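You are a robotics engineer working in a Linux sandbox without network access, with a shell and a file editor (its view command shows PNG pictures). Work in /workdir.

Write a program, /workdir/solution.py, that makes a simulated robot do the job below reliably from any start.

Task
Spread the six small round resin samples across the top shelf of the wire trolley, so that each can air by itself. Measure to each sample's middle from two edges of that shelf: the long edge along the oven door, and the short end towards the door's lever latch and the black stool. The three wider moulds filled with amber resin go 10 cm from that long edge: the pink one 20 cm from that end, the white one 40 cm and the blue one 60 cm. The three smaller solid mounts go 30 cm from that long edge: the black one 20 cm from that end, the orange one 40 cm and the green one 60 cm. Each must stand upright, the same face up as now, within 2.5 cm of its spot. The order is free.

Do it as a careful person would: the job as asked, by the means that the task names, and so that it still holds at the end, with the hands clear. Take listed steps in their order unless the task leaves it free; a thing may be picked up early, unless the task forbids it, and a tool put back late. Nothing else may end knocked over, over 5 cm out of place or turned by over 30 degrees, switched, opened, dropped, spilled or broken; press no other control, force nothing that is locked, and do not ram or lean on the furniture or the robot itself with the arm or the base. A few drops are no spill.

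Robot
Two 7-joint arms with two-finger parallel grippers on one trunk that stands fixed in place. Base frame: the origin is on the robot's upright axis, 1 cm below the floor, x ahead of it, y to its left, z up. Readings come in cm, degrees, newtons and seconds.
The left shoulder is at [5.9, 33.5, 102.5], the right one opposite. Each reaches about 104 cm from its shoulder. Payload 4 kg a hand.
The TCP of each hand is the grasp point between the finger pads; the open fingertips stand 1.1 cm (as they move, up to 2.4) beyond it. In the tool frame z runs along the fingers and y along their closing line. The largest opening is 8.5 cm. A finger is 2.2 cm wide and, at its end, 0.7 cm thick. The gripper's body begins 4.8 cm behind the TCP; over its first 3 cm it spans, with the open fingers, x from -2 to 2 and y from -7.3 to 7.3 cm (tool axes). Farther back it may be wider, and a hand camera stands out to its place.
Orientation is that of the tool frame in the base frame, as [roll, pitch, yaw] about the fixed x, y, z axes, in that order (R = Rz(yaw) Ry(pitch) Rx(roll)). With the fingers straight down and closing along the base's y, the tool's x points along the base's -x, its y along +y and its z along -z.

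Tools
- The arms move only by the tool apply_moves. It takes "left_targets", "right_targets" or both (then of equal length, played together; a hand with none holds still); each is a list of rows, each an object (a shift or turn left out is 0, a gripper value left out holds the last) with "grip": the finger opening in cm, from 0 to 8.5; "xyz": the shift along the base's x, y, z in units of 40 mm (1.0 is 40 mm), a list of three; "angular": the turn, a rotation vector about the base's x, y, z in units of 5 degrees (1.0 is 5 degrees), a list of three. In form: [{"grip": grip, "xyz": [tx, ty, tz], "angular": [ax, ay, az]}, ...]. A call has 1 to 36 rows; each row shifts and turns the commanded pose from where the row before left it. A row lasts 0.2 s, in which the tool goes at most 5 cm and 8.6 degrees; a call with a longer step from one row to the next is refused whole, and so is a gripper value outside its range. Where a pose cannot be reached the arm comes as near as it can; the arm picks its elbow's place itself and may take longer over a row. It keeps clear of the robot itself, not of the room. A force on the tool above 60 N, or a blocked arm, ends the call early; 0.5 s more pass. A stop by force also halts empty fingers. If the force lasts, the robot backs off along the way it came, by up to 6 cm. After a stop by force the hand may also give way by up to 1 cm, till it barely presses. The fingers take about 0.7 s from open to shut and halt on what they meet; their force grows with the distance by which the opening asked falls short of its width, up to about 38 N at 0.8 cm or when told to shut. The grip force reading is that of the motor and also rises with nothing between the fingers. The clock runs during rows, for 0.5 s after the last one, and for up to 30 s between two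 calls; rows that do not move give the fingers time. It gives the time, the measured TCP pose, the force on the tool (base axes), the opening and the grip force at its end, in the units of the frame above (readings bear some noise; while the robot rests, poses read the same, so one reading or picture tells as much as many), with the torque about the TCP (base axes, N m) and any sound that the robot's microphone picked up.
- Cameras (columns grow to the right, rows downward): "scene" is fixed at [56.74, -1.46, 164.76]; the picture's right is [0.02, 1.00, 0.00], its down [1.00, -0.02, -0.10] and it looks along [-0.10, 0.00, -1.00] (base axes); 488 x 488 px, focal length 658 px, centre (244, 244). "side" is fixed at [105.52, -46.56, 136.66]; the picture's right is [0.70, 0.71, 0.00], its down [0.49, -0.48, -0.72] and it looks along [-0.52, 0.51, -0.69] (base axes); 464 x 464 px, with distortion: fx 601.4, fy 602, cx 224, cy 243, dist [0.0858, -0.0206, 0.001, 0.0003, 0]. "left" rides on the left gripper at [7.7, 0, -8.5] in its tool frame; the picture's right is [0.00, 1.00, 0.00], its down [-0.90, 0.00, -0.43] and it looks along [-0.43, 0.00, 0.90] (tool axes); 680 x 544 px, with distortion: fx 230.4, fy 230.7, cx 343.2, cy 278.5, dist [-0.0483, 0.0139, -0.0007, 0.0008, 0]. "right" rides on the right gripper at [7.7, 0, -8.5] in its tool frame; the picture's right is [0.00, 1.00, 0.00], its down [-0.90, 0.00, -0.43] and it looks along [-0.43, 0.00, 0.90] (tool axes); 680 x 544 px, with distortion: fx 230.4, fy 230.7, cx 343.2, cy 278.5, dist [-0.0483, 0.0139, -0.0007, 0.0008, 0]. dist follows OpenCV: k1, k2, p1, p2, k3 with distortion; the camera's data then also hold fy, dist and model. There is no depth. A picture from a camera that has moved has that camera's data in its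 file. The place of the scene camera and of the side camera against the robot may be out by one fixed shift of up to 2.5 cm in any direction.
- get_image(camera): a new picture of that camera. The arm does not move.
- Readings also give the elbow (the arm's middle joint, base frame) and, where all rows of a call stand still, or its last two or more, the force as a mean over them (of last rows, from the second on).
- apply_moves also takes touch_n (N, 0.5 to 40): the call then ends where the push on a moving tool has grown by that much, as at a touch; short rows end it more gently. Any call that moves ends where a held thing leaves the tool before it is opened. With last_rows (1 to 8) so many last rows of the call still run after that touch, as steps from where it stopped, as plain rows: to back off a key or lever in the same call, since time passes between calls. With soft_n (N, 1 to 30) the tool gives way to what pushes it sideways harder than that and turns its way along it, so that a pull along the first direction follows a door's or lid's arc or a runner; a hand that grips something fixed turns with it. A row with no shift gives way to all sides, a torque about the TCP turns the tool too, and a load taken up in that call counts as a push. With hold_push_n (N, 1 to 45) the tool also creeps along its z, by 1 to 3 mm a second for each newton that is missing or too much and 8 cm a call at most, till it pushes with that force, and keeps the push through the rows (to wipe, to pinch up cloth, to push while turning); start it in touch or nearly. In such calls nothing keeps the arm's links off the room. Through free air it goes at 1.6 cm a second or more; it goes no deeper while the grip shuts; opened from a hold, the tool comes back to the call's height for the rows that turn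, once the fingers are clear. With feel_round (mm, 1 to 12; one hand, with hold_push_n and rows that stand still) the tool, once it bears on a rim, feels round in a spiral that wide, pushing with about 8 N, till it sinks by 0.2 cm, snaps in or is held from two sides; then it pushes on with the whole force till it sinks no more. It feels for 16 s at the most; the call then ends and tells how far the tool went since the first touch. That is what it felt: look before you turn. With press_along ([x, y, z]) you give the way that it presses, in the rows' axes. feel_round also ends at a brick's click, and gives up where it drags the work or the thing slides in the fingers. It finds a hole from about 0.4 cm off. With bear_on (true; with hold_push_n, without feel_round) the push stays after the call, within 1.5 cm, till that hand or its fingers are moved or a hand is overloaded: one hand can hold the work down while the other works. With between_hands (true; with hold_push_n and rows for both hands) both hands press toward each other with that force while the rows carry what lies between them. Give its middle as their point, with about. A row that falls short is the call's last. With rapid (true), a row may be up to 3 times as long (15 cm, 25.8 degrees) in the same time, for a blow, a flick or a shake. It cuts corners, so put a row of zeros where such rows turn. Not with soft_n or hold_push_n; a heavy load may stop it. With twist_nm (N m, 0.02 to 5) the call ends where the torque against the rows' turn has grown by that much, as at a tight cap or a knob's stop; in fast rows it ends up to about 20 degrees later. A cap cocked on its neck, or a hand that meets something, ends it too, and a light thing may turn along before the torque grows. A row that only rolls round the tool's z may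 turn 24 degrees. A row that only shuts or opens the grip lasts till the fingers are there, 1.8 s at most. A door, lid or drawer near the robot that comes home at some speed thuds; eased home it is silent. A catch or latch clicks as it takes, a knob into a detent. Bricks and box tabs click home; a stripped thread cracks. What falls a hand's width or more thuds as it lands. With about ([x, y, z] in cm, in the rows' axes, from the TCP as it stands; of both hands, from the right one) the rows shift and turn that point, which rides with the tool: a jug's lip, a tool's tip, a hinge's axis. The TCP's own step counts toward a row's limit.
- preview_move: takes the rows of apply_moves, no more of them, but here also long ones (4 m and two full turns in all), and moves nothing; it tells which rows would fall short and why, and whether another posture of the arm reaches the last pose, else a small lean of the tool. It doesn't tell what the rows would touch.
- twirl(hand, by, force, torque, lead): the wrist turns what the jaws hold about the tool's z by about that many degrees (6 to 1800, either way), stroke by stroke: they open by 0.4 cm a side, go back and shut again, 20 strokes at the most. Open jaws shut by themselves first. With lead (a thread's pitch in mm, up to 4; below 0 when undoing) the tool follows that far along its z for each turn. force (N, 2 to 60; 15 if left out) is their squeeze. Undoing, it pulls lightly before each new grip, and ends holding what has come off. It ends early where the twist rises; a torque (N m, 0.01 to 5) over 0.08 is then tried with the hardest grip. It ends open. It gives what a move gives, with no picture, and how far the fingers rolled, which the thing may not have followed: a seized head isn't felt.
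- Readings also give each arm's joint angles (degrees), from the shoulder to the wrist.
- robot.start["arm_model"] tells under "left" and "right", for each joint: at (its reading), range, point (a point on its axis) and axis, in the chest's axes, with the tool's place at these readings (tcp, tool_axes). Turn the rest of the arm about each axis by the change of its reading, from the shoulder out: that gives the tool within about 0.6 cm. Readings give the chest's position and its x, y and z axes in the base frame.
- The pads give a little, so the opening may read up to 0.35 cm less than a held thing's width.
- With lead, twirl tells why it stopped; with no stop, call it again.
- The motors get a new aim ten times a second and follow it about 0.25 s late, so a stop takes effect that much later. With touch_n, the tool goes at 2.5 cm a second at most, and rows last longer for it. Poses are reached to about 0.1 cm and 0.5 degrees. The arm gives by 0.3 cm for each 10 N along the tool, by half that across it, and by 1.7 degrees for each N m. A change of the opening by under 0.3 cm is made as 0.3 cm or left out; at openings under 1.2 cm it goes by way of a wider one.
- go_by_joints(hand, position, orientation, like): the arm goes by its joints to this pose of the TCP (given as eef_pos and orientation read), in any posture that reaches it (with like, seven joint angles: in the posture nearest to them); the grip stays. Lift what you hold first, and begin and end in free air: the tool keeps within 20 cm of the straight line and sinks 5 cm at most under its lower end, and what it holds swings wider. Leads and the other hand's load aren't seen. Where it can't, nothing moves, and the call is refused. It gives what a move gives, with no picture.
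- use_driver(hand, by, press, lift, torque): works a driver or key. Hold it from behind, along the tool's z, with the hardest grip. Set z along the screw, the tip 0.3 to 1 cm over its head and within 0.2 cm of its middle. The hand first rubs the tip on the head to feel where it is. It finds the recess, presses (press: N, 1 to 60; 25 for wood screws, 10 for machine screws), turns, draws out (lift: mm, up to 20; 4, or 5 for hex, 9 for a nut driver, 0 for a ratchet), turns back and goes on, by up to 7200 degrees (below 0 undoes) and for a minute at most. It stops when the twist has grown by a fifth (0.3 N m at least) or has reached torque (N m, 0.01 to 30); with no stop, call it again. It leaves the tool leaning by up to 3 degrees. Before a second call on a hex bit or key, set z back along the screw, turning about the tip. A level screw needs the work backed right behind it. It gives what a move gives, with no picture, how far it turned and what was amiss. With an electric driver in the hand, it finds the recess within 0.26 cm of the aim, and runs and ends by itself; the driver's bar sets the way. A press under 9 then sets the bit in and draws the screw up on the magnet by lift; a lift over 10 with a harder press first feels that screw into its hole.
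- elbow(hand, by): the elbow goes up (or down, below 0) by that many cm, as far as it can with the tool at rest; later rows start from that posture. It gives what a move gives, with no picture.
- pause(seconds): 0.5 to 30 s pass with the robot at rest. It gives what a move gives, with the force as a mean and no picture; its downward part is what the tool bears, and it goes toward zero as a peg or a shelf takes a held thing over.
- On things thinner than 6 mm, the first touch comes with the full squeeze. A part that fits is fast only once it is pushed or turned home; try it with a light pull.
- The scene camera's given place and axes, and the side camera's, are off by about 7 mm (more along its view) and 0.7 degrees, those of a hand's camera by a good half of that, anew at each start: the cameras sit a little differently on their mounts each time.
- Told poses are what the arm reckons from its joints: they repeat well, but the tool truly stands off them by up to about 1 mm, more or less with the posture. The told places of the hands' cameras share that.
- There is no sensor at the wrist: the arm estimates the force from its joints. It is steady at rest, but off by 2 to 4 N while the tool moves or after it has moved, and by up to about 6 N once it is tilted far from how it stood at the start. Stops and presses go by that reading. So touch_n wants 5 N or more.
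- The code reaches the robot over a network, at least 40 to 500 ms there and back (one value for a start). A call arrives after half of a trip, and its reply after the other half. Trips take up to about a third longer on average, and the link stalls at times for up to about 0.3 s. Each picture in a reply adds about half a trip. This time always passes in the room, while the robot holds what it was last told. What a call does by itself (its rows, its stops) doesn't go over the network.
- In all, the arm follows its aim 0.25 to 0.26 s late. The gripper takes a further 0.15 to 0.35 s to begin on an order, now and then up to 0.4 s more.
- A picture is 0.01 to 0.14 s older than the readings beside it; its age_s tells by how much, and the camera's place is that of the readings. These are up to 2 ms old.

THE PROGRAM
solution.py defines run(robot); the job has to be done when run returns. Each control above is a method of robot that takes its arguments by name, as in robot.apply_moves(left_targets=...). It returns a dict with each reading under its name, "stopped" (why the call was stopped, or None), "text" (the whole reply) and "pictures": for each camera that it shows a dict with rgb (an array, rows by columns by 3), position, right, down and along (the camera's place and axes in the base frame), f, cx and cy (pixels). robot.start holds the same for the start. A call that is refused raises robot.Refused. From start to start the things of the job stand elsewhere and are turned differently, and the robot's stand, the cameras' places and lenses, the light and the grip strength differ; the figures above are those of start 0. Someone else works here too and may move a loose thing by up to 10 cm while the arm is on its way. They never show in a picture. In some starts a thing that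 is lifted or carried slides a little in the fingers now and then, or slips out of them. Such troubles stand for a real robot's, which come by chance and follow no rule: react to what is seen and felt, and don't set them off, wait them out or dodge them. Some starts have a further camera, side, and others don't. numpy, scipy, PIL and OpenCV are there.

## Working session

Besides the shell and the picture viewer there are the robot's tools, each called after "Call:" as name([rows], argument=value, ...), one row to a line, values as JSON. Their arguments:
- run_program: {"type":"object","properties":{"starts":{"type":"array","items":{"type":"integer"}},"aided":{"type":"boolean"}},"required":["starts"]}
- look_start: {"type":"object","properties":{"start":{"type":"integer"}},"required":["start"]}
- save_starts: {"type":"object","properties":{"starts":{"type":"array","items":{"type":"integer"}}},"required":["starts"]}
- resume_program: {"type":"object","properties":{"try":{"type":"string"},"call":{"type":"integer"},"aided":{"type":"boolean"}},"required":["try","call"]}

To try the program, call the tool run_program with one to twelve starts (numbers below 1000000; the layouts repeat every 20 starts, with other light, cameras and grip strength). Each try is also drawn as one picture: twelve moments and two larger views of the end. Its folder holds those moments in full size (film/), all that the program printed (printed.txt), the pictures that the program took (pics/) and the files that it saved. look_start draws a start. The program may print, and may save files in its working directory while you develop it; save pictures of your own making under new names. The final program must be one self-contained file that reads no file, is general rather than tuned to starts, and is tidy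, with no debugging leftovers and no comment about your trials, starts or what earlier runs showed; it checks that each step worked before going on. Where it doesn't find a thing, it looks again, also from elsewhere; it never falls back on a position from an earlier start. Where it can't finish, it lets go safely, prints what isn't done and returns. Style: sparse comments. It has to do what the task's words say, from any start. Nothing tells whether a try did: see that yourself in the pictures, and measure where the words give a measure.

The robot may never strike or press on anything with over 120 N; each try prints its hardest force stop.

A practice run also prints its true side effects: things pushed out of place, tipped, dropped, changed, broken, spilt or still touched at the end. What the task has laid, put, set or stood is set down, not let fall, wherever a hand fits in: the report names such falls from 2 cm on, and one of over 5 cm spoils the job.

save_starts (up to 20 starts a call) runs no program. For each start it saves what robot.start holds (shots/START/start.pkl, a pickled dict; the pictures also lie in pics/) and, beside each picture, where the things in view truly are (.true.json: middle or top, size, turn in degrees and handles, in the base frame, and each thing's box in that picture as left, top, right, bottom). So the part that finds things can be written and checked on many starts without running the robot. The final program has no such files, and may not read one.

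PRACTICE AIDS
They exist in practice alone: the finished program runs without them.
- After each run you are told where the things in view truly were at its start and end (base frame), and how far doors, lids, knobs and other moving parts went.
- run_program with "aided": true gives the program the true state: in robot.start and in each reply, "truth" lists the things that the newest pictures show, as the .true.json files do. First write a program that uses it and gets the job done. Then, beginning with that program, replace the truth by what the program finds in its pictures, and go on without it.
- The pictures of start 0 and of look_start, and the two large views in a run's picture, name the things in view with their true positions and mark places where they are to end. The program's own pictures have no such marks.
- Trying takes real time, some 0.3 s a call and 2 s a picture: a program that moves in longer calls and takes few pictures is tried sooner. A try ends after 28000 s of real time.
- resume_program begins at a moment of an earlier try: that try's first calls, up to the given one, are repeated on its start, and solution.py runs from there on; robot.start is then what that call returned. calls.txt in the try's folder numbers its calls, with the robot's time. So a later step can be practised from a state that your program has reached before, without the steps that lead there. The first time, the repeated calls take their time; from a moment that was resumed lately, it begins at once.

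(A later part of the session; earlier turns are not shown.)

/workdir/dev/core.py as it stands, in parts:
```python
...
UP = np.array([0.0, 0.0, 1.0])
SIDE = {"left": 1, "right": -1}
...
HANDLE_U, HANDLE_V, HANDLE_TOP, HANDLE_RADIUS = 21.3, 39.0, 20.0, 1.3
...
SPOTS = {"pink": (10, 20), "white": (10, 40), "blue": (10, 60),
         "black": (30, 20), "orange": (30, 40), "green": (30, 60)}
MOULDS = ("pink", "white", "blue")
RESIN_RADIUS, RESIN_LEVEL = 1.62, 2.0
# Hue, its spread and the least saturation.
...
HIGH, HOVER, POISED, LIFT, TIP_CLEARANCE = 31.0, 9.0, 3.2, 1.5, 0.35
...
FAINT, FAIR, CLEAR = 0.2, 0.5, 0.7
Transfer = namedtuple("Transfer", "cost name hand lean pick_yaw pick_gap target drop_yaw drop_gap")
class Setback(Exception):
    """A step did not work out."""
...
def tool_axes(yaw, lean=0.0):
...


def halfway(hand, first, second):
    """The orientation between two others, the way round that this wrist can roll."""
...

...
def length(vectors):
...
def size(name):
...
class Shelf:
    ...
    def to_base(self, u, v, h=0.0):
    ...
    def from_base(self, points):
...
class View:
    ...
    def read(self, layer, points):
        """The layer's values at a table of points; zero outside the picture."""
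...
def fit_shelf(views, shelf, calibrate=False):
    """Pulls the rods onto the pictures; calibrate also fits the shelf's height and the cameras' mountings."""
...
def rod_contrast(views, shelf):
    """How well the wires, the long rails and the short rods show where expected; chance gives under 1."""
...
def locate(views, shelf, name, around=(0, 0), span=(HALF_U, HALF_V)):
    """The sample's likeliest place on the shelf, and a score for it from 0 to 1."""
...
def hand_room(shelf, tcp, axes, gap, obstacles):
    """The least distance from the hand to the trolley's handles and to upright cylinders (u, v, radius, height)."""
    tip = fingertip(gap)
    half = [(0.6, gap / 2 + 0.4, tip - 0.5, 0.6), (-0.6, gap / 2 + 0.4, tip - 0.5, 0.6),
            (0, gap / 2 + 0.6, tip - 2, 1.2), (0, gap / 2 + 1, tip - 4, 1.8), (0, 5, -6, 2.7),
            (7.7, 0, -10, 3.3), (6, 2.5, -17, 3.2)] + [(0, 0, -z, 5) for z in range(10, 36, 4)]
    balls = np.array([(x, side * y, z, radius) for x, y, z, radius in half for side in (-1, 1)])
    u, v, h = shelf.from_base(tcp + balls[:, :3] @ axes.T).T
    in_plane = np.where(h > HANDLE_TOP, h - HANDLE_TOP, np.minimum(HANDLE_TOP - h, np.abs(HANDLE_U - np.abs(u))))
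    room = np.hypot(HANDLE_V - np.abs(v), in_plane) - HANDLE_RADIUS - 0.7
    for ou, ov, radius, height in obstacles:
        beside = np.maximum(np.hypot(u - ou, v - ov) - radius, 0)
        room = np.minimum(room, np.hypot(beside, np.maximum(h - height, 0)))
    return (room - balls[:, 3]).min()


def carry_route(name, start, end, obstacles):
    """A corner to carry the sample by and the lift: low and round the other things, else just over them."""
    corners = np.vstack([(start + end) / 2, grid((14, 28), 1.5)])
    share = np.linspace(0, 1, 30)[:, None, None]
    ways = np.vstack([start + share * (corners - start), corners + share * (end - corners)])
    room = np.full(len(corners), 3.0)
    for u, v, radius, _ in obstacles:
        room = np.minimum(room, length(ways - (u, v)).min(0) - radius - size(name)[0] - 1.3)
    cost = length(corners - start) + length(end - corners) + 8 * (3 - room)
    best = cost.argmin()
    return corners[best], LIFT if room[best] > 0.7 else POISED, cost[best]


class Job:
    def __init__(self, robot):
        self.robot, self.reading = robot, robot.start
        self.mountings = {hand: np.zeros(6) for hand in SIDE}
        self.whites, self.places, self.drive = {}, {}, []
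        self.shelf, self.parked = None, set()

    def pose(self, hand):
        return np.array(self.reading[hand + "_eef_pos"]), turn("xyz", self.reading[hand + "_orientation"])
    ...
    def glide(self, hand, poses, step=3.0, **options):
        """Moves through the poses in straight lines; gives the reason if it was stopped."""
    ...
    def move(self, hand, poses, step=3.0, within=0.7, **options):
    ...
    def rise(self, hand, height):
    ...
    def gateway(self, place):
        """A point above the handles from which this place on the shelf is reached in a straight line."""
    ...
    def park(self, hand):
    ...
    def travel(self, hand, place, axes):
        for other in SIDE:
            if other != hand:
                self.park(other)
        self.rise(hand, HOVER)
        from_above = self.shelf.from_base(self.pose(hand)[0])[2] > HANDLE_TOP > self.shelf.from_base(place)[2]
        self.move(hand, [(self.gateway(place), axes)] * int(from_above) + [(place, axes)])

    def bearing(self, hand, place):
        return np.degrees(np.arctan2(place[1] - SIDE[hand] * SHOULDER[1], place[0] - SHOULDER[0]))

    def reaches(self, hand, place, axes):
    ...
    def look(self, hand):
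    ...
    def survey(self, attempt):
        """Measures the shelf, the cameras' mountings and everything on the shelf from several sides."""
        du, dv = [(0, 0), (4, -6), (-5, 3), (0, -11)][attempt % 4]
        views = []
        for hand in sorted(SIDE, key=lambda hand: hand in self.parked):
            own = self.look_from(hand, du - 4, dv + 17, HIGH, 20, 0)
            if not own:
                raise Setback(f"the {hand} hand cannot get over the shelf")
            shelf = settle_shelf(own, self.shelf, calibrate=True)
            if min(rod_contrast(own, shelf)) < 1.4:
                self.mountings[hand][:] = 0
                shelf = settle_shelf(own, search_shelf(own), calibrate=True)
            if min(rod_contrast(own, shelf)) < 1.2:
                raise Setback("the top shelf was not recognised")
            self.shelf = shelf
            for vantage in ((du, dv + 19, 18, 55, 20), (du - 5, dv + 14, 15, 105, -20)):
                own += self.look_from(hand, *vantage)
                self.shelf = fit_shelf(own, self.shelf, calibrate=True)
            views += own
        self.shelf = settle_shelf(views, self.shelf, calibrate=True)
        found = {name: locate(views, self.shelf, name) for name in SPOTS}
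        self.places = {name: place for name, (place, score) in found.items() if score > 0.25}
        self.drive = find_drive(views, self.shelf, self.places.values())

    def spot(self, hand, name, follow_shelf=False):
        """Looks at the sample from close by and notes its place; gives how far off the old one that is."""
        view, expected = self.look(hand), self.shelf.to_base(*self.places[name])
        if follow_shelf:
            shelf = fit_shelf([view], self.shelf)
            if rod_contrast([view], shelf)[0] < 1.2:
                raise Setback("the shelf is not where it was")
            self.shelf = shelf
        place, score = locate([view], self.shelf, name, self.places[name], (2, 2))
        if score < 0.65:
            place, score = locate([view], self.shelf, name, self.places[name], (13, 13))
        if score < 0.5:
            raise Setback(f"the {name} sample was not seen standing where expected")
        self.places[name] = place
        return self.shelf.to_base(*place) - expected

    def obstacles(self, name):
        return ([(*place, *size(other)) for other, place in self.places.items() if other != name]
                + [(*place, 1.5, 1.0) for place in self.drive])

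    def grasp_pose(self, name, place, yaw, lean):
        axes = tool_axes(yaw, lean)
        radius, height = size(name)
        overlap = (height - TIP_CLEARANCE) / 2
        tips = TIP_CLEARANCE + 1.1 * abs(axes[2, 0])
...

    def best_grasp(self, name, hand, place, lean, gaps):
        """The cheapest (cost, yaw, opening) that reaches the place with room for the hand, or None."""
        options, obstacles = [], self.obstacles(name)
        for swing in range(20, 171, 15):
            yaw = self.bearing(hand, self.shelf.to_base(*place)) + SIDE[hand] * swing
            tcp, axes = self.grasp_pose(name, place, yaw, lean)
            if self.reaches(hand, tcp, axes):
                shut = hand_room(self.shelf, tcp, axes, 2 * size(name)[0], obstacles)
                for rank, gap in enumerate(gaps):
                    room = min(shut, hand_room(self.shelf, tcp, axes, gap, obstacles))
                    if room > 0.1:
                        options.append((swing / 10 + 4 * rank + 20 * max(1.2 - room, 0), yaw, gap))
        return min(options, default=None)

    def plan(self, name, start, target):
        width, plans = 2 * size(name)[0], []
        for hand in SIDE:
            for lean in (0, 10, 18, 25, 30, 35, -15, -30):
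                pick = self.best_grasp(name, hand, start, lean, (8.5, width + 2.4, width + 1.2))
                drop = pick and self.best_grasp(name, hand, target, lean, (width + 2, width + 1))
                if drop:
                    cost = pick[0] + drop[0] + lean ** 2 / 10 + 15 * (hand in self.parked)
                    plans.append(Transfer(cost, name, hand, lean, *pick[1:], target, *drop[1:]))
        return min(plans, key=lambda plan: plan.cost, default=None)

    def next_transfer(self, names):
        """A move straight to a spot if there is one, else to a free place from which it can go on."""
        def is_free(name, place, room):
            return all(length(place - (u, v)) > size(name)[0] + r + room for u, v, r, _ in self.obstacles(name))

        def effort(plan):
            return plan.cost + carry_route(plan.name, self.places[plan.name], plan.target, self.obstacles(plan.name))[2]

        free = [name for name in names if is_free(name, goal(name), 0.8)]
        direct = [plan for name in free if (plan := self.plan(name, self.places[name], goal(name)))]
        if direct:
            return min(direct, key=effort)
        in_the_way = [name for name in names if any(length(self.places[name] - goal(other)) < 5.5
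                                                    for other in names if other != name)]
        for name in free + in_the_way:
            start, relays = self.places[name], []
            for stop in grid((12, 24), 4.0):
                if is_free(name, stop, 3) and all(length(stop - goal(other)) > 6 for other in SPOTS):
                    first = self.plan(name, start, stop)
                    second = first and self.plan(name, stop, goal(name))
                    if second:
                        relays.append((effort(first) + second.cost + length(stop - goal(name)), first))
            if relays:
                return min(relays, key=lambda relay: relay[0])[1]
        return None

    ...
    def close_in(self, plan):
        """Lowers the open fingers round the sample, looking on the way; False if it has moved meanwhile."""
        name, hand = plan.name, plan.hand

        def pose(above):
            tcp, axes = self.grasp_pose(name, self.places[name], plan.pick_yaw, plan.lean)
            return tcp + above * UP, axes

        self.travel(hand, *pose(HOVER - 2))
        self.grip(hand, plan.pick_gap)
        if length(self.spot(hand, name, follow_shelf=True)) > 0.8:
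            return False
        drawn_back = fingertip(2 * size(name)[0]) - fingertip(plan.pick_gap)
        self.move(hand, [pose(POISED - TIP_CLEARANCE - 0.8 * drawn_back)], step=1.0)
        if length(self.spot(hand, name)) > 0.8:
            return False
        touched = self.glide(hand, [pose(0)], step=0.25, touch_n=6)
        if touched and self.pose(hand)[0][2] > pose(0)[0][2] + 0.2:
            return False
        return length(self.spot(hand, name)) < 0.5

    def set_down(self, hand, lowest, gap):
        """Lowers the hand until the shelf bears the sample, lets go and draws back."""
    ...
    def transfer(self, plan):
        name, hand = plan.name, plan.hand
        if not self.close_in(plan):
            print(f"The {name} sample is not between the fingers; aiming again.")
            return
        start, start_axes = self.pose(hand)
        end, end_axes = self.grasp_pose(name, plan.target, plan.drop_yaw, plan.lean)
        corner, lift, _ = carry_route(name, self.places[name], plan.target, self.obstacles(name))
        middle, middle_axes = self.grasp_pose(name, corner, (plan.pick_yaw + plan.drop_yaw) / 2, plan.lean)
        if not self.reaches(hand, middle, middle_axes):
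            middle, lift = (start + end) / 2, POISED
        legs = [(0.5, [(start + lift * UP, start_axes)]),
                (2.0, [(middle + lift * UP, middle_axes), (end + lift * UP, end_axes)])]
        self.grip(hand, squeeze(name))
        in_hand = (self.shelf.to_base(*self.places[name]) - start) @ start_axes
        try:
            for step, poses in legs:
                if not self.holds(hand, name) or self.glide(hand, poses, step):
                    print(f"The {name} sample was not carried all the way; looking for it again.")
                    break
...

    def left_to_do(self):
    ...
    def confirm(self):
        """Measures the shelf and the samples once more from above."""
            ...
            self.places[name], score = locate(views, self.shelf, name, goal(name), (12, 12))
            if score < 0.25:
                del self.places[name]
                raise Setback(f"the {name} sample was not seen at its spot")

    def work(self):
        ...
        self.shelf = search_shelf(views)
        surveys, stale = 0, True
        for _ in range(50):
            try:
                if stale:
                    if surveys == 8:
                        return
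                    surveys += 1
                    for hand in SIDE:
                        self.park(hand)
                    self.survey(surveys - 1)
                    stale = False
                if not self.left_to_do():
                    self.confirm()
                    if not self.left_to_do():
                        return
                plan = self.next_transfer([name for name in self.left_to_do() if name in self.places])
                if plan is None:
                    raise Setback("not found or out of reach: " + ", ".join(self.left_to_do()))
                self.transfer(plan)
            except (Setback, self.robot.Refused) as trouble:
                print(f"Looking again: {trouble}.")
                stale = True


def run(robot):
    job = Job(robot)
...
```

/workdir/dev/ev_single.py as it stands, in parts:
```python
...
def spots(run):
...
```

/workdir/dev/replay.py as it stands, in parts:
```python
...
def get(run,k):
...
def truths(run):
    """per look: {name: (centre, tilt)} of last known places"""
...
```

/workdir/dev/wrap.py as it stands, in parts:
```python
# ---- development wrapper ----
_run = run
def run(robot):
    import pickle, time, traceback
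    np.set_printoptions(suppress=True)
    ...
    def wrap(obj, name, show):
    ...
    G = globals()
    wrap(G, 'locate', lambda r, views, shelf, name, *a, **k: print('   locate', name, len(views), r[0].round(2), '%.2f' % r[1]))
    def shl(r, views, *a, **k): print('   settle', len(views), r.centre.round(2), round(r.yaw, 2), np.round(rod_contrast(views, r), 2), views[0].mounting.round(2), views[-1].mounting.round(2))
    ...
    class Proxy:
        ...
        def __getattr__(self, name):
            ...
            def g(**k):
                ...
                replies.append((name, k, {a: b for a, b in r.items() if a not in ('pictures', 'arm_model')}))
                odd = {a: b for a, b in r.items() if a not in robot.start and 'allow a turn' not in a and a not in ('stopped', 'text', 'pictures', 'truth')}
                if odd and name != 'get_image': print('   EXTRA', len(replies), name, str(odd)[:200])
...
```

```bash
cd /workdir/dev && export OMP_NUM_THREADS=1 && python - <<'E'
from ev_single import *
data=[]
for run in ['008_start22','008_start42','007_start2','008_start27','007_start7','008_start18']:
    T=truths(run)
    for k,name in spots(run):
        if name=='white':
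            v,s,e=get(run,k);tp=s.from_base(T[k][name][0])[:2];data.append((v,s,tp))
for lev in (1.9,2.0,2.1):
  for r in (1.55,1.62,1.7):
    core.RESIN_LEVEL,core.RESIN_RADIUS=lev,r;o=[]
    for v,s,tp in data:
        p,sc=core.locate([v],s,'white',tp,(1,1));c=s.from_base(v.place);d=tp-c[:2]
        o.append((np.linalg.norm(d)/(c[2]-2.6),sc,(p-tp)@d/np.linalg.norm(d)))
    o=np.array(o)
    print(lev,r,[o[(o[:,0]>a)&(o[:,0]<=b),1:].mean(0).round(2) for a,b in((0,.7),(.7,1.4),(1.4,2.1),(2.1,9))])
E
```

```text
1.9 1.55 [array([0.92, 0.04]), array([ 0.73, -0.1 ]), array([ 0.54, -0.33]), array([ 0.46, -0.49])]
1.9 1.62 [array([1.  , 0.06]), array([ 0.95, -0.05]), array([ 0.66, -0.22]), array([ 0.53, -0.4 ])]
1.9 1.7 [array([1.  , 0.01]), array([ 0.99, -0.06]), array([ 0.87, -0.12]), array([ 0.64, -0.31])]
2.0 1.55 [array([0.99, 0.03]), array([ 0.92, -0.1 ]), array([ 0.73, -0.24]), array([ 0.62, -0.42])]
2.0 1.62 [array([1.  , 0.01]), array([ 1.  , -0.09]), array([ 0.91, -0.19]), array([ 0.72, -0.36])]
2.0 1.7 [array([ 0.98, -0.02]), array([ 0.99, -0.12]), array([ 0.95, -0.18]), array([ 0.79, -0.32])]
2.1 1.55 [array([ 1.  , -0.01]), array([ 0.99, -0.14]), array([ 0.94, -0.26]), array([ 0.8 , -0.42])]
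2.1 1.62 [array([ 1.  , -0.05]), array([ 1.  , -0.16]), array([ 0.94, -0.26]), array([ 0.77, -0.41])]
2.1 1.7 [array([ 0.95, -0.04]), array([ 0.95, -0.16]), array([ 0.86, -0.26]), array([ 0.64, -0.38])]
```

```bash
cd /workdir/dev && python - <<'E'
s=open('core.py').read()
def rep(a,b):
    global s
    assert s.count(a)==1,(s.count(a),a)
    s=s.replace(a,b)
def between(a,b,new):
    global s
    i=s.index(a);j=s.index(b,i);s=s[:i]+new+s[j:]
rep("1.62, 2.0","1.66, 2.0")
# hand_room: the shelf's plane against everything but the fingers
rep('''    """The least distance from the hand to the trolley's handles and to upright cylinders (u, v, radius, height)."""''',
'''    """The least distance from the hand to the trolley and to upright cylinders (u, v, radius, height)."""''')
rep('''    for ou, ov, radius, height in obstacles:
''','''    room = np.where(balls[:, 2] < -4, np.minimum(room, h), room)
    for ou, ov, radius, height in obstacles:
''')
between("    room = np.full(len(corners), 3.0)","class Job:",'''    room = np.full(ways.shape[:2], 3.0)
    for u, v, radius, _ in obstacles:
        room = np.minimum(room, length(ways - (u, v)) - radius - size(name)[0] - 1.3)
    cost = length(corners - start) + length(end - corners) + 8 * (3 - room.min(0)) + 8 * (3 - room.mean(0))
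    best = cost.argmin()
    needed = min(0.7, room[0, best] - 0.1, room[-1, best] - 0.1)
    return corners[best], LIFT if room[:, best].min() > max(needed, 0) else POISED, cost[best]


''')
rep("        self.shelf, self.parked = None, set()\n","        self.shelf, self.parked, self.tries = None, set(), Counter()\n")
between("        from_above = self.shelf.from_base","    def bearing",'''        here, present = self.pose(hand)
        from_above = self.shelf.from_base(here)[2] > HANDLE_TOP > self.shelf.from_base(place)[2]
        stops = [self.gateway(place), place] if from_above else [place]
        self.move(hand, [((here + stops[0]) / 2, halfway(hand, present, axes))] + [(stop, axes) for stop in stops])

''')
rep("if score > 0.25}","if score > FAINT}")
between("    def spot(","    def obstacles",'''    def spot(self, hand, name, follow_shelf=False):
        """Looks at the sample and its neighbours from close by; tells whether all are where they were."""
        view = self.look(hand)
        expected = {other: self.shelf.to_base(*place) for other, place in self.places.items()}
        if follow_shelf:
            shelf = fit_shelf([view], self.shelf)
            if rod_contrast([view], shelf)[0] < 1.2:
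                raise Setback("the shelf is not where it was")
            self.shelf = shelf
        old = self.places.pop(name)
        for other, place in list(self.places.items()):
            new, score = locate([view], self.shelf, other, place, (12, 12))
            if score > CLEAR and length(new - place) > 1:
                self.places[other] = new
        place, score = locate([view], self.shelf, name, old, (0.5, 0.5))
        if score < CLEAR:
            elsewhere = locate([view], self.shelf, name, old, (13, 13))
            place, score = elsewhere if elsewhere[1] > FAIR else (place, score)
        if score < 2 * FAINT:
            raise Setback(f"the {name} sample was not seen standing where expected")
        self.places[name] = place
        return all(length(self.shelf.to_base(*self.places[other]) - expected[other]) < 0.8 for other in expected)

''')
between("    def best_grasp(","    def next_transfer",'''    def best_grasp(self, name, hand, place, lean, gaps):
        """The cheapest (cost, yaw, opening) that reaches the place with room for the hand, or None."""
        options, obstacles = [], self.obstacles(name)
        favoured = 20 + 60 * (self.tries[name] // 2 % 3)
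        for swing in range(5, 200, 15):
            yaw = self.bearing(hand, self.shelf.to_base(*place)) + SIDE[hand] * swing
            tcp, axes = self.grasp_pose(name, place, yaw, lean)
            above = tcp + HOVER * UP
            if not (self.reaches(hand, tcp, axes) and self.reaches(hand, above, axes)):
                continue
            least = min(hand_room(self.shelf, tcp, axes, 2 * size(name)[0], obstacles),
                        hand_room(self.shelf, above, axes, 8.5, []))
            for rank, gap in enumerate(gaps):
                room = min(least, hand_room(self.shelf, tcp, axes, gap, obstacles))
                if room > 0.1:
                    options.append((abs(swing - favoured) / 10 + 4 * rank + 20 * max(1.2 - room, 0), yaw, gap))
        return min(options, default=None)

    def plan(self, name, start, target):
        """The cheapest way to carry the sample upright from start to target in one grasp, or None."""
        width, best = 2 * size(name)[0], None
        for lean in (0, 10, 18, -18, 25, 30, -30, -38, -46):
            for hand in SIDE:
                cost = lean ** 2 / 10 + 15 * (hand in self.parked)
                if best and best.cost <= cost:
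                    continue
                pick = self.best_grasp(name, hand, start, lean, (8.5, width + 2.4, width + 1.2))
                drop = pick and self.best_grasp(name, hand, target, lean, (width + 2, width + 1))
                if drop and not (best and best.cost <= cost + pick[0] + drop[0]):
                    best = Transfer(cost + pick[0] + drop[0], name, hand, lean, *pick[1:], target, *drop[1:])
        return best

''')
rep('''        if length(self.spot(hand, name, follow_shelf=True)) > 0.8:''','''        if not self.spot(hand, name, follow_shelf=True):''')
rep('''        if length(self.spot(hand, name)) > 0.8:''','''        if not self.spot(hand, name):''')
rep('''        if touched and self.pose(hand)[0][2] > pose(0)[0][2] + 0.2:
            return False
        return length(self.spot(hand, name)) < 0.5
''','''        if touched and self.pose(hand)[0][2] > pose(0)[0][2] + 0.2:
            self.rise(hand, HOVER)
            return False
        return self.spot(hand, name)
''')
rep('''"""Lowers the open fingers round the sample, looking on the way; False if it has moved meanwhile."""''','''"""Lowers the open fingers round the sample, looking on the way; False if anything has moved."""''')
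rep('''        if not self.close_in(plan):
            print(f"The {name} sample is not between the fingers; aiming again.")
''','''        self.tries[name] += 1
        if not self.close_in(plan):
            print(f"The way to the {name} sample has changed; aiming again.")
''')
rep('''            if score < 0.25:
                del''','''            if score < FAINT:
                del''')
between("        surveys, stale = 0, True","def run(",'''        surveys, stale = 0, True
        for _ in range(60):
            try:
                if stale:
                    if surveys == 12:
                        return
                    surveys += 1
                    for hand in SIDE:
                        self.park(hand)
                    self.survey(surveys - 1)
                    stale = False
                elif not self.left_to_do():
                    self.confirm()
                if not self.left_to_do():
                    return
                plan = self.next_transfer([name for name in self.left_to_do() if name in self.places])
                if plan is None:
                    raise Setback("not found or out of reach: " + ", ".join(self.left_to_do()))
                self.transfer(plan)
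            except (Setback, self.robot.Refused) as trouble:
                print(f"Looking again: {trouble}.")
                stale = True


''')
open('core.py','w').write(s)
w=open('wrap.py').read()
w=w.replace("'allow a turn' not in a and","'allow a turn' not in a and 'mean force' not in a and 'stopped in' not in a and")
open('wrap.py','w').write(w)
E
python - <<'E'
import sys;sys.path.insert(0,'/workdir/dev')
from core import *
for h,a,b in [('left',(20,30),(190,-30)),('right',(30,0),(-200,0)),('left',(10,25),(30,25))]:
    m=halfway(h,tool_axes(*a),tool_axes(*b));print(tool_axes(*a)[:,2].round(2),tool_axes(*b)[:,2].round(2),m[:,2].round(2),np.degrees(np.arctan2(-m[0,1],m[1,1])))
E
sed -n 1,60p t10.py
```

```text
[ 0.47  0.17 -0.87] [ 0.49  0.09 -0.87] [ 0.46  0.12 -0.88] 105.00000000000001
[ 0.  0. -1.] [ 0.  0. -1.] [ 0.  0. -1.] -85.0
[ 0.42  0.07 -0.91] [ 0.37  0.21 -0.91] [ 0.38  0.14 -0.91] 20.0
from common import *
from vis import *
from mont import mont
np.set_printoptions(suppress=True,linewidth=220)
ims=[]
for n in ('black','green','orange'):
  acc=[];pol=[]
  for s in (0,2,14,11,16):
    L,T=pickle.load(open(f'../runs/003_start{s}/log.pkl','rb'))
    S,M=pickle.load(open(f'cal{s}.pkl','rb'))
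    vs=[(tag,View(p,h,st,M[h])) for tag,h,p,st in L]
    W={v.hand:floor_colour(v) for t,v in vs if t=='survey'}
    for t,v in vs:
        if t.startswith(n):
            v.layers=colour_layers(v.rgb,W[v.hand]);b=locate([v],S,n,LOC[n],(1,1))[0]
            a,c=np.meshgrid(np.arange(-2,2,.01),np.arange(-2,2,.01),indexing='ij')
            acc.append(v.read(v.rgb/W[v.hand],S.to_base(b[0]+a,b[1]+c,1.8)))
            pol.append(v.read(v.rgb/W[v.hand],S.to_base(*b,1.8)+np.array([0,.25,.5,.75,1,1.2,1.38])[:,None,None]*(circle(24)@S.axes.T)).mean(2))
  ims.append(np.clip(np.mean(acc,0)[:,:,::-1]*200,0,255).astype(np.uint8))
  if n=='black':print(np.mean(pol,0).round(1))
cv2.imwrite('t.png',mont(ims,3))
```

```bash
cd /workdir/dev && python - <<'E'
s=open('core.py').read()
s=s.replace('''+ 0.2:
            self.rise(hand, HOVER)
            return False''','''+ 0.2:
            return False''')
open('core.py','w').write(s)
w=open('wrap.py').read()
w=w.replace("print('   locate', name, len(views), r[0].round(2), '%.2f' % r[1])","print('   other' if a[1:] == ((12, 12),) and len(views) == 1 else '   locate', name, len(views), r[0].round(2), '%.2f' % r[1])")
open('wrap.py','w').write(w)
E
cat > scramble.py <<'E'


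_plain = _run
def _run(robot):
    global goal
    true_goal = goal
    rng = np.random.default_rng(int(robot.start['pictures']['left']['rgb'].sum()))
    LOC = {'white':(-10,11.5),'pink':(10,11.5),'blue':(10,-8.5),'black':(0,10),'orange':(0,-3),'green':(0,-12)}
    spots = {}
    for n in rng.permutation(list(SPOTS)):
        while True:
            a = rng.uniform(0, 7); kind = rng.random()
            if kind < 0.35 and spots:
                m = list(spots)[rng.integers(len(spots))]
                p = spots[m] + (size(n)[0] + size(m)[0] + 1.1) * np.array([np.cos(a), np.sin(a)])
            elif kind < 0.5:
                p = true_goal(list(SPOTS)[rng.integers(6)]) + rng.uniform(-2, 2, 2)
            else:
                p = (np.array(LOC[n]) if rng.random() < 0.5 else true_goal(n)) + rng.uniform(7, 10) * np.array([np.cos(a), np.sin(a)])
            if abs(p[0]) < 17.6 and abs(p[1]) < 32 and length(p - (0, -31)) > 6.5 and all(length(p - q) > size(n)[0] + size(m)[0] + 1.05 for m, q in spots.items()):
                spots[n] = p
                break
    print('SCRAMBLE', {str(n): p.round(1).tolist() for n, p in spots.items()})
    goal = lambda n: spots[n]
    job = Job(robot)
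    inner = job.next_transfer
    class Enough(Exception): pass
    def nt(names):
        r = inner(names)
        if r is None: raise Enough
        return r
    job.next_transfer = nt
    try: job.work()
    except Enough: print('scramble left', job.left_to_do())
    goal = true_goal
    for h in SIDE: job.park(h)
    for h in SIDE: job.glide(h, [(np.array([52, SIDE[h] * 24, 90.]), tool_axes(0))])
    start = dict(job.reading, pictures={h: robot.get_image(camera=h)['pictures'][h] for h in SIDE})
    type(robot).start = start
    print('SCRAMBLED')
    _plain(robot)
E
cat core.py wrap.py > ../solution.py
```

```text
(no output)
```

Call:
run_program(starts=[42,0,62,19], aided=true)

```text
start 42: the program ran to its end; ended at 260 s after 132 calls; force stops 0; side effects: none; picture: runs/009_start42/film.png
truly, at the start (base frame, cm): filled resin mould middle [83.7, 14.0, 58.9], turned 2.0 degrees; wire trolley top shelf top [73.5, 2.7, 57.6], turned -1.0 degrees; filled resin mould middle [63.7, 14.4, 58.9], turned 2.0 degrees; filled resin mould middle [83.4, -6.0, 58.9], turned 2.0 degrees; resin mount middle [73.7, 12.7, 58.5], turned 2.0 degrees; resin mount middle [73.5, -0.3, 58.5], turned 2.0 degrees; resin mount middle [73.3, -9.3, 58.5], turned 2.0 degrees; flash drive middle [73.0, -28.3, 58.1], turned 2.0 degrees
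truly, at the end (base frame, cm): filled resin mould middle [82.9, -15.7, 58.9], turned -23.0 degrees; wire trolley top shelf top [73.5, 2.7, 57.6], turned -1.0 degrees; filled resin mould middle [83.3, 4.1, 58.9], turned -19.0 degrees; filled resin mould middle [83.5, 24.1, 58.9], turned 8.0 degrees; resin mount middle [63.7, -15.6, 58.5], turned -20.0 degrees; resin mount middle [63.9, 4.5, 58.5], turned -6.0 degrees; resin mount middle [64.2, 24.4, 58.5], turned 26.0 degrees
truly, parts that move: bake oven door turns from 0 (shut) to 100 (open) degrees: 0 at the start, 0 to 0 on the way, 0 at the end; bake oven door latch turns from 0 (shut) to 90 (open) degrees: 0 at the start, 0 to 0 on the way, 0 at the end

start 0: the program ran to its end; ended at 228 s after 111 calls; force stops 0; side effects: none; picture: runs/009_start0/film.png
truly, at the start (base frame, cm): filled resin mould middle [69.1, 3.6, 60.8], turned 4.0 degrees; wire trolley top shelf top [59.2, -7.9, 59.5], turned 0.0 degrees; filled resin mould middle [49.1, 3.5, 60.8], turned 4.0 degrees; filled resin mould middle [69.2, -16.4, 60.8], turned 4.0 degrees; resin mount middle [59.1, 2.1, 60.4], turned 4.0 degrees; resin mount middle [59.2, -10.9, 60.4], turned 4.0 degrees; resin mount middle [59.2, -19.9, 60.4], turned 4.0 degrees; flash drive middle [59.4, -38.9, 59.9], turned 4.0 degrees
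truly, at the end (base frame, cm): filled resin mould middle [68.1, -26.1, 60.8], turned -13.0 degrees; wire trolley top shelf top [59.2, -7.9, 59.5], turned 0.0 degrees; filled resin mould middle [69.0, -6.3, 60.8], turned -13.0 degrees; filled resin mould middle [68.6, 13.7, 60.8], turned 25.0 degrees; resin mount middle [49.5, -26.3, 60.4], turned -20.0 degrees; resin mount middle [49.6, -6.5, 60.4], turned 12.0 degrees; resin mount middle [49.4, 13.5, 60.4], turned 30.0 degrees; flash drive middle [59.4, -38.9, 59.9], turned 4.0 degrees
truly, parts that move: bake oven door latch turns from 0 (shut) to 90 (open) degrees: 0 at the start, 0 to 0 on the way, 0 at the end; bake oven door turns from 0 (shut) to 100 (open) degrees: 0 at the start, 0 to 0 on the way, 0 at the end

start 62: the program ran to its end; ended at 268 s after 126 calls; force stops 0; side effects: none; picture: runs/009_start62/film.png
truly, at the start (base frame, cm): filled resin mould middle [83.7, 14.0, 60.4], turned 2.0 degrees; wire trolley top shelf top [73.5, 2.7, 59.1], turned -1.0 degrees; filled resin mould middle [63.7, 14.4, 60.4], turned 2.0 degrees; filled resin mould middle [83.4, -6.0, 60.4], turned 2.0 degrees; resin mount middle [73.7, 12.7, 60.0], turned 2.0 degrees; resin mount middle [73.5, -0.3, 60.0], turned 2.0 degrees; resin mount middle [73.3, -9.3, 60.0], turned 2.0 degrees; flash drive middle [73.0, -28.3, 59.6], turned 2.0 degrees
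truly, at the end (base frame, cm): filled resin mould middle [82.8, -15.7, 60.4], turned -24.0 degrees; wire trolley top shelf top [73.5, 2.7, 59.1], turned -1.0 degrees; filled resin mould middle [83.4, 4.2, 60.4], turned -15.0 degrees; filled resin mould middle [83.5, 24.0, 60.4], turned 8.0 degrees; resin mount middle [63.6, -15.5, 60.0], turned -35.0 degrees; resin mount middle [63.9, 4.7, 60.0], turned 10.0 degrees; resin mount middle [64.3, 24.5, 60.0], turned 41.0 degrees
truly, parts that move: bake oven door turns from 0 (shut) to 100 (open) degrees: 0 at the start, 0 to 0 on the way, 0 at the end; bake oven door latch turns from 0 (shut) to 90 (open) degrees: 0 at the start, 0 to 0 on the way, 0 at the end

start 19: the program ran to its end; ended at 268 s after 132 calls; force stops 0; side effects: none; picture: runs/009_start19/film.png
truly, at the start (base frame, cm): filled resin mould middle [66.3, 10.9, 59.7], turned 6.0 degrees; wire trolley top shelf top [56.9, -1.1, 58.4], turned 3.0 degrees; filled resin mould middle [46.3, 9.9, 59.7], turned 6.0 degrees; filled resin mould middle [67.3, -9.1, 59.7], turned 6.0 degrees; resin mount middle [56.4, 8.9, 59.3], turned 6.0 degrees; resin mount middle [57.0, -4.1, 59.3], turned 6.0 degrees; resin mount middle [57.5, -13.1, 59.3], turned 6.0 degrees; flash drive middle [58.4, -32.0, 58.9], turned 6.0 degrees
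truly, at the end (base frame, cm): filled resin mould middle [67.5, -19.0, 59.7], turned -17.0 degrees; wire trolley top shelf top [56.9, -1.1, 58.4], turned 3.0 degrees; filled resin mould middle [66.5, 0.9, 59.7], turned -11.0 degrees; filled resin mould middle [65.5, 21.0, 59.7], turned 30.0 degrees; resin mount middle [48.1, -19.9, 59.3], turned -16.0 degrees; resin mount middle [47.1, 0.0, 59.3], turned 16.0 degrees; resin mount middle [46.2, 20.1, 59.3], turned 32.0 degrees; flash drive middle [58.4, -32.0, 58.9], turned 6.0 degrees
truly, parts that move: bake oven door latch turns from 0 (shut) to 90 (open) degrees: 0 at the start, 0 to 0 on the way, 0 at the end; bake oven door turns from 0 (shut) to 100 (open) degrees: 0 at the start, 0 to 0 on the way, 0 at the end
```

```bash
cd /workdir/dev && python check.py '009_*'; grep -h "PLAN" ../runs/009_start{42,62}/printed.txt | cut -c1-90; cat core.py scramble.py > /tmp/a.py; python - <<'E'
w=open('/workdir/dev/wrap.py').read().replace("_run = run\n","")
s=open('/workdir/dev/core.py').read()+"\n_run = run\n"+open('/workdir/dev/scramble.py').read()+w
open('/workdir/solution.py','w').write(s)
open('/workdir/dev/mkscr.py','w').write('''w=open('/workdir/dev/wrap.py').read().replace("_run = run\\n","")
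s=open('/workdir/dev/core.py').read()+"\\n_run = run\\n"+open('/workdir/dev/scramble.py').read()+w
open('/workdir/solution.py','w').write(s)
''')
E
```

```text
009_start0 t=228 calls=111 Fmax 5 OK pin 0.8/0 whi 0.3/0 blu 0.1/0 bla 0.7/0 ora 0.9/0 gre 0.8/0 trolley 0.0
       82 slide mould [-0.9  0.2 -1.5] tilt 2 gap 3.84
009_start19 t=268 calls=132 Fmax 6 OK pin 0.2/0 whi 0.1/0 blu 0.2/0 bla 0.7/0 ora 0.7/0 gre 0.8/0 trolley 0.0
       Looking again: the green sample was not seen standing where expected.
009_start42 t=259 calls=132 Fmax 6 OK pin 0.3/0 whi 0.2/0 blu 0.1/0 bla 1.0/0 ora 0.8/0 gre 0.8/0 trolley 0.0
       The way to the white sample has changed; aiming again.
009_start62 t=268 calls=126 Fmax 5 OK pin 0.3/0 whi 0.4/0 blu 0.1/0 bla 0.9/0 ora 0.9/0 gre 0.9/0 trolley 0.0
PLAN [11.5, 'orange', 'right', 10, 21.1, 8.5, [-9.6, 1.6], 13.2, 5.1] shelf [73.55  2.65 5
PLAN [47.4, 'black', 'left', 18, 3.1, 8.5, [-9.6, -18.4], -20.3, 5.1] shelf [73.66  2.75 5
PLAN [64.0, 'white', 'left', 25, 1.5, 8.5, [9.6, 1.6], -16.0, 6.2] shelf [73.37  2.49 57.6
PLAN [64.0, 'white', 'left', 25, 4.2, 8.5, [9.6, 1.6], -15.9, 6.2] shelf [73.41  2.55 57.6
PLAN [62.5, 'green', 'left', 25, -12.5, 8.5, [-9.6, 21.6], 11.0, 5.1] shelf [73.45  2.5  5
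PLAN [172.9, 'blue', 'left', -38, 142.9, 8.5, [9.6, 21.6], 148.1, 6.2] shelf [73.48  2.62 
PLAN [62.5, 'pink', 'left', 25, 5.9, 8.5, [0.0, 0.0], -4.5, 6.2] shelf [73.54  2.69 57.62]
PLAN [47.4, 'pink', 'right', 18, 7.9, 8.5, [9.6, -18.4], -7.3, 6.2] shelf [73.43  2.44 57.
PLAN [10.0, 'orange', 'right', 10, 6.2, 8.5, [-9.6, 1.6], 13.3, 5.1] shelf [73.52  2.76 59
PLAN [26.5, 'black', 'left', 10, 3.1, 8.5, [-9.6, -18.4], -35.3, 5.1] shelf [73.54  2.81 5
PLAN [33.9, 'green', 'left', 18, -27.4, 8.5, [-9.6, 21.6], 11.2, 5.1] shelf [73.47  2.74 5
PLAN [64.0, 'white', 'left', 25, 1.8, 8.5, [9.6, 1.6], -15.7, 6.2] shelf [73.54  2.84 59.0
PLAN [172.9, 'blue', 'left', -38, 143.0, 8.5, [9.6, 21.6], 148.2, 6.2] shelf [73.47  2.78 
PLAN [62.5, 'pink', 'left', 25, 5.9, 8.5, [0.0, 0.0], -4.5, 6.2] shelf [73.57  2.69 59.05]
PLAN [47.4, 'pink', 'right', 18, 8.1, 8.5, [9.6, -18.4], -7.1, 6.2] shelf [73.51  2.68 59.
```

Call:
run_program(starts=[82,74,71,67,76,61,72,78], aided=true)

```text
start 82: the program ran to its end; ended at 588 s after 292 calls; force stops 0; side effects: none; picture: runs/010_start82/film.png
truly, at the start (base frame, cm): filled resin mould middle [83.7, 14.0, 59.8], turned 2.0 degrees; wire trolley top shelf top [73.5, 2.7, 58.5], turned -1.0 degrees; filled resin mould middle [63.7, 14.4, 59.8], turned 2.0 degrees; filled resin mould middle [83.4, -6.0, 59.8], turned 2.0 degrees; resin mount middle [73.7, 12.7, 59.4], turned 2.0 degrees; resin mount middle [73.5, -0.3, 59.4], turned 2.0 degrees; resin mount middle [73.3, -9.3, 59.4], turned 2.0 degrees; flash drive middle [73.0, -28.3, 59.0], turned 2.0 degrees
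truly, at the end (base frame, cm): filled resin mould middle [83.1, -16.0, 59.8], turned 14.0 degrees; wire trolley top shelf top [73.6, 2.7, 58.5], turned -1.0 degrees; filled resin mould middle [83.6, 4.2, 59.8], turned -52.0 degrees; filled resin mould middle [83.7, 24.2, 59.8], turned -2.0 degrees; resin mount middle [63.7, -15.6, 59.4], turned -19.0 degrees; resin mount middle [64.1, 4.3, 59.4], turned -20.0 degrees; resin mount middle [64.7, 24.5, 59.4], turned 25.0 degrees
truly, parts that move: bake oven door turns from 0 (shut) to 100 (open) degrees: 0 at the start, 0 to 0 on the way, 0 at the end; bake oven door latch turns from 0 (shut) to 90 (open) degrees: 0 at the start, 0 to 0 on the way, 0 at the end

start 74: the program ran to its end; ended at 429 s after 227 calls; force stops 0; side effects: none; picture: runs/010_start74/film.png
truly, at the start (base frame, cm): filled resin mould middle [53.8, 16.2, 59.6], turned 5.0 degrees; wire trolley top shelf top [44.2, 4.4, 58.3], turned 2.0 degrees; filled resin mould middle [33.8, 15.6, 59.6], turned 5.0 degrees; filled resin mould middle [54.4, -3.8, 59.6], turned 5.0 degrees; resin mount middle [43.8, 14.4, 59.2], turned 5.0 degrees; resin mount middle [44.2, 1.4, 59.2], turned 5.0 degrees; resin mount middle [44.5, -7.6, 59.2], turned 5.0 degrees; flash drive middle [45.1, -26.6, 58.8], turned 5.0 degrees
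truly, at the end (base frame, cm): filled resin mould middle [54.4, -13.6, 59.6], turned -19.0 degrees; wire trolley top shelf top [44.2, 4.4, 58.3], turned 2.0 degrees; filled resin mould middle [53.8, 6.4, 59.6], turned -15.0 degrees; filled resin mould middle [53.0, 26.3, 59.6], turned 23.0 degrees; resin mount middle [35.2, -14.3, 59.2], turned -12.0 degrees; resin mount middle [34.4, 5.7, 59.2], turned 32.0 degrees; resin mount middle [33.8, 25.7, 59.2], turned 36.0 degrees; flash drive middle [45.1, -26.6, 58.8], turned 5.0 degrees

start 71: the program ran to its end; ended at 517 s after 243 calls; force stops 0; side effects: none; picture: runs/010_start71/film.png
truly, at the start (base frame, cm): filled resin mould middle [66.2, 36.1, 60.0], turned 5.0 degrees; wire trolley top shelf top [56.5, 24.3, 58.7], turned 2.0 degrees; filled resin mould middle [46.2, 35.5, 60.0], turned 5.0 degrees; filled resin mould middle [66.8, 16.1, 60.0], turned 5.0 degrees; resin mount middle [56.3, 34.3, 59.6], turned 5.0 degrees; resin mount middle [56.6, 21.3, 59.6], turned 5.0 degrees; resin mount middle [56.9, 12.3, 59.6], turned 5.0 degrees; flash drive middle [57.4, -6.7, 59.2], turned 5.0 degrees
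truly, at the end (base frame, cm): filled resin mould middle [66.7, 6.2, 60.0], turned -29.0 degrees; wire trolley top shelf top [56.6, 24.3, 58.7], turned 2.0 degrees; filled resin mould middle [66.2, 26.2, 60.0], turned -5.0 degrees; filled resin mould middle [65.7, 46.0, 60.0], turned 17.0 degrees; resin mount middle [47.3, 5.7, 59.6], turned -30.0 degrees; resin mount middle [46.9, 25.6, 59.6], turned 9.0 degrees; resin mount middle [46.4, 45.5, 59.6], turned 43.0 degrees
truly, parts that move: bake oven door turns from 0 (shut) to 100 (open) degrees: 0 at the start, 0 to 0 on the way, 0 at the end

start 67: the program ran to its end; ended at 542 s after 230 calls; force stops 0; side effects: none; picture: runs/010_start67/film.png
truly, at the start (base frame, cm): filled resin mould middle [73.2, 6.0, 60.6], turned 6.0 degrees; wire trolley top shelf top [63.7, -5.9, 59.3], turned 2.0 degrees; filled resin mould middle [53.2, 5.2, 60.6], turned 6.0 degrees; filled resin mould middle [74.0, -14.0, 60.6], turned 6.0 degrees; resin mount middle [63.3, 4.1, 60.2], turned 6.0 degrees; resin mount middle [63.8, -8.9, 60.2], turned 6.0 degrees; resin mount middle [64.2, -17.9, 60.2], turned 6.0 degrees; flash drive middle [65.0, -36.8, 59.8], turned 6.0 degrees
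truly, at the end (base frame, cm): filled resin mould middle [74.0, -23.9, 60.6], turned -31.0 degrees; wire trolley top shelf top [63.7, -5.9, 59.3], turned 2.0 degrees; filled resin mould middle [73.4, -3.9, 60.6], turned -40.0 degrees; filled resin mould middle [72.3, 16.2, 60.6], turned -56.0 degrees; resin mount middle [54.8, -24.6, 60.2], turned 15.0 degrees; resin mount middle [54.0, -4.7, 60.2], turned 148.0 degrees; resin mount middle [53.2, 15.4, 60.2], turned 81.0 degrees; flash drive middle [65.0, -36.8, 59.8], turned 6.0 degrees
truly, parts that move: bake oven door latch turns from 0 (shut) to 90 (open) degrees: 0 at the start, 0 to 0 on the way, 0 at the end; bake oven door turns from 0 (shut) to 100 (open) degrees: 0 at the start, 0 to 0 on the way, 0 at the end

start 76: the program ran to its end; ended at 447 s after 231 calls; force stops 0; side effects: none; picture: runs/010_start76/film.png
truly, at the start (base frame, cm): filled resin mould middle [74.8, 6.3, 59.9], turned -6.0 degrees; wire trolley top shelf top [63.0, -3.4, 58.6], turned -9.0 degrees; filled resin mould middle [55.0, 9.6, 59.9], turned -6.0 degrees; filled resin mould middle [71.5, -13.4, 59.9], turned -6.0 degrees; resin mount middle [64.7, 6.4, 59.5], turned -6.0 degrees; resin mount middle [62.5, -6.4, 59.5], turned -6.0 degrees; resin mount middle [61.1, -15.3, 59.5], turned -6.0 degrees; flash drive middle [57.9, -34.0, 59.1], turned -6.0 degrees; bake oven door latch middle [92.2, -26.8, 85.3], turned to 0.0 degrees (shut 0.0, open 90.0)
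truly, at the end (base frame, cm): filled resin mould middle [69.7, -23.3, 59.9], turned -41.0 degrees; wire trolley top shelf top [63.0, -3.4, 58.6], turned -9.0 degrees; filled resin mould middle [72.7, -3.5, 59.9], turned -23.0 degrees; filled resin mould middle [76.3, 16.4, 59.9], turned 15.0 degrees; resin mount middle [50.4, -20.1, 59.5], turned -68.0 degrees; resin mount middle [53.7, -0.2, 59.5], turned 66.0 degrees; resin mount middle [57.1, 19.5, 59.5], turned 22.0 degrees; flash drive middle [58.0, -34.0, 59.1], turned -6.0 degrees
truly, parts that move: bake oven door latch turns from 0 (shut) to 90 (open) degrees: 0 at the start, 0 to 0 on the way, 0 at the end; bake oven door turns from 0 (shut) to 100 (open) degrees: 0 at the start, 0 to 0 on the way, 0 at the end

start 61: the program ran to its end; ended at 574 s after 250 calls; force stops 0; side effects: none; picture: runs/010_start61/film.png
truly, at the start (base frame, cm): filled resin mould middle [70.3, 27.1, 59.8], turned -6.0 degrees; wire trolley top shelf top [58.6, 17.4, 58.5], turned -9.0 degrees; filled resin mould middle [50.5, 30.3, 59.8], turned -6.0 degrees; filled resin mould middle [67.1, 7.4, 59.8], turned -6.0 degrees; resin mount middle [60.2, 27.2, 59.4], turned -6.0 degrees; resin mount middle [58.1, 14.4, 59.4], turned -6.0 degrees; resin mount middle [56.6, 5.5, 59.4], turned -6.0 degrees; flash drive middle [53.6, -13.2, 59.0], turned -6.0 degrees
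truly, at the end (base frame, cm): filled resin mould middle [65.1, -2.5, 59.8], turned -32.0 degrees; wire trolley top shelf top [58.6, 17.4, 58.5], turned -9.0 degrees; filled resin mould middle [68.5, 17.5, 59.8], turned -17.0 degrees; filled resin mould middle [71.6, 37.1, 59.8], turned 23.0 degrees; resin mount middle [45.9, 0.7, 59.4], turned -40.0 degrees; resin mount middle [49.3, 20.5, 59.4], turned -9.0 degrees; resin mount middle [52.8, 40.3, 59.4], turned 30.0 degrees
truly, parts that move: bake oven door turns from 0 (shut) to 100 (open) degrees: 0 at the start, 0 to 0 on the way, 0 at the end; bake oven door latch turns from 0 (shut) to 90 (open) degrees: 0 at the start, 0 to 0 on the way, 0 at the end

start 72: the program ran to its end; ended at 530 s after 244 calls; force stops 0; side effects: none; picture: runs/010_start72/film.png
truly, at the start (base frame, cm): filled resin mould middle [55.8, 21.2, 60.7], turned 6.0 degrees; wire trolley top shelf top [46.4, 9.2, 59.4], turned 3.0 degrees; filled resin mould middle [35.9, 20.2, 60.7], turned 6.0 degrees; filled resin mould middle [56.8, 1.2, 60.7], turned 6.0 degrees; resin mount middle [45.9, 19.2, 60.3], turned 6.0 degrees; resin mount middle [46.6, 6.2, 60.3], turned 6.0 degrees; resin mount middle [47.0, -2.8, 60.3], turned 6.0 degrees; flash drive middle [48.0, -21.8, 59.9], turned 6.0 degrees; bake oven door middle [103.6, 42.8, 63.6], turned to 0.0 degrees (shut 0.0, open 100.0)
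truly, at the end (base frame, cm): filled resin mould middle [56.9, -8.6, 60.7], turned -15.0 degrees; wire trolley top shelf top [46.4, 9.2, 59.4], turned 3.0 degrees; filled resin mould middle [56.1, 11.3, 60.7], turned 32.0 degrees; filled resin mould middle [54.9, 31.3, 60.7], turned 62.0 degrees; resin mount middle [37.7, -9.7, 60.3], turned -10.0 degrees; resin mount middle [36.7, 10.4, 60.3], turned 16.0 degrees; resin mount middle [35.7, 30.2, 60.3], turned 116.0 degrees; flash drive middle [48.0, -21.8, 59.9], turned 6.0 degrees
truly, parts that move: bake oven door turns from 0 (shut) to 100 (open) degrees: 0 at the start, 0 to 0 on the way, 0 at the end

start 78: the program ran to its end; ended at 527 s after 266 calls; force stops 0; side effects: none; picture: runs/010_start78/film.png
truly, at the start (base frame, cm): filled resin mould middle [75.5, 10.5, 58.9], turned -4.0 degrees; wire trolley top shelf top [64.1, 0.4, 57.6], turned -7.0 degrees; filled resin mould middle [55.6, 13.1, 58.9], turned -4.0 degrees; filled resin mould middle [72.9, -9.3, 58.9], turned -4.0 degrees; resin mount middle [65.4, 10.3, 58.5], turned -4.0 degrees; resin mount middle [63.7, -2.6, 58.5], turned -4.0 degrees; resin mount middle [62.6, -11.5, 58.5], turned -4.0 degrees; flash drive middle [60.1, -30.4, 58.1], turned -4.0 degrees
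truly, at the end (base frame, cm): filled resin mould middle [71.2, -19.0, 58.9], turned -8.0 degrees; wire trolley top shelf top [64.1, 0.4, 57.6], turned -7.0 degrees; filled resin mould middle [73.9, 0.8, 58.9], turned -22.0 degrees; filled resin mould middle [76.5, 20.6, 58.9], turned 20.0 degrees; resin mount middle [52.3, -16.7, 58.5], turned -20.0 degrees; resin mount middle [54.7, 3.3, 58.5], turned 34.0 degrees; resin mount middle [57.4, 23.1, 58.5], turned 23.0 degrees; flash drive middle [60.1, -30.4, 58.1], turned -4.0 degrees
```

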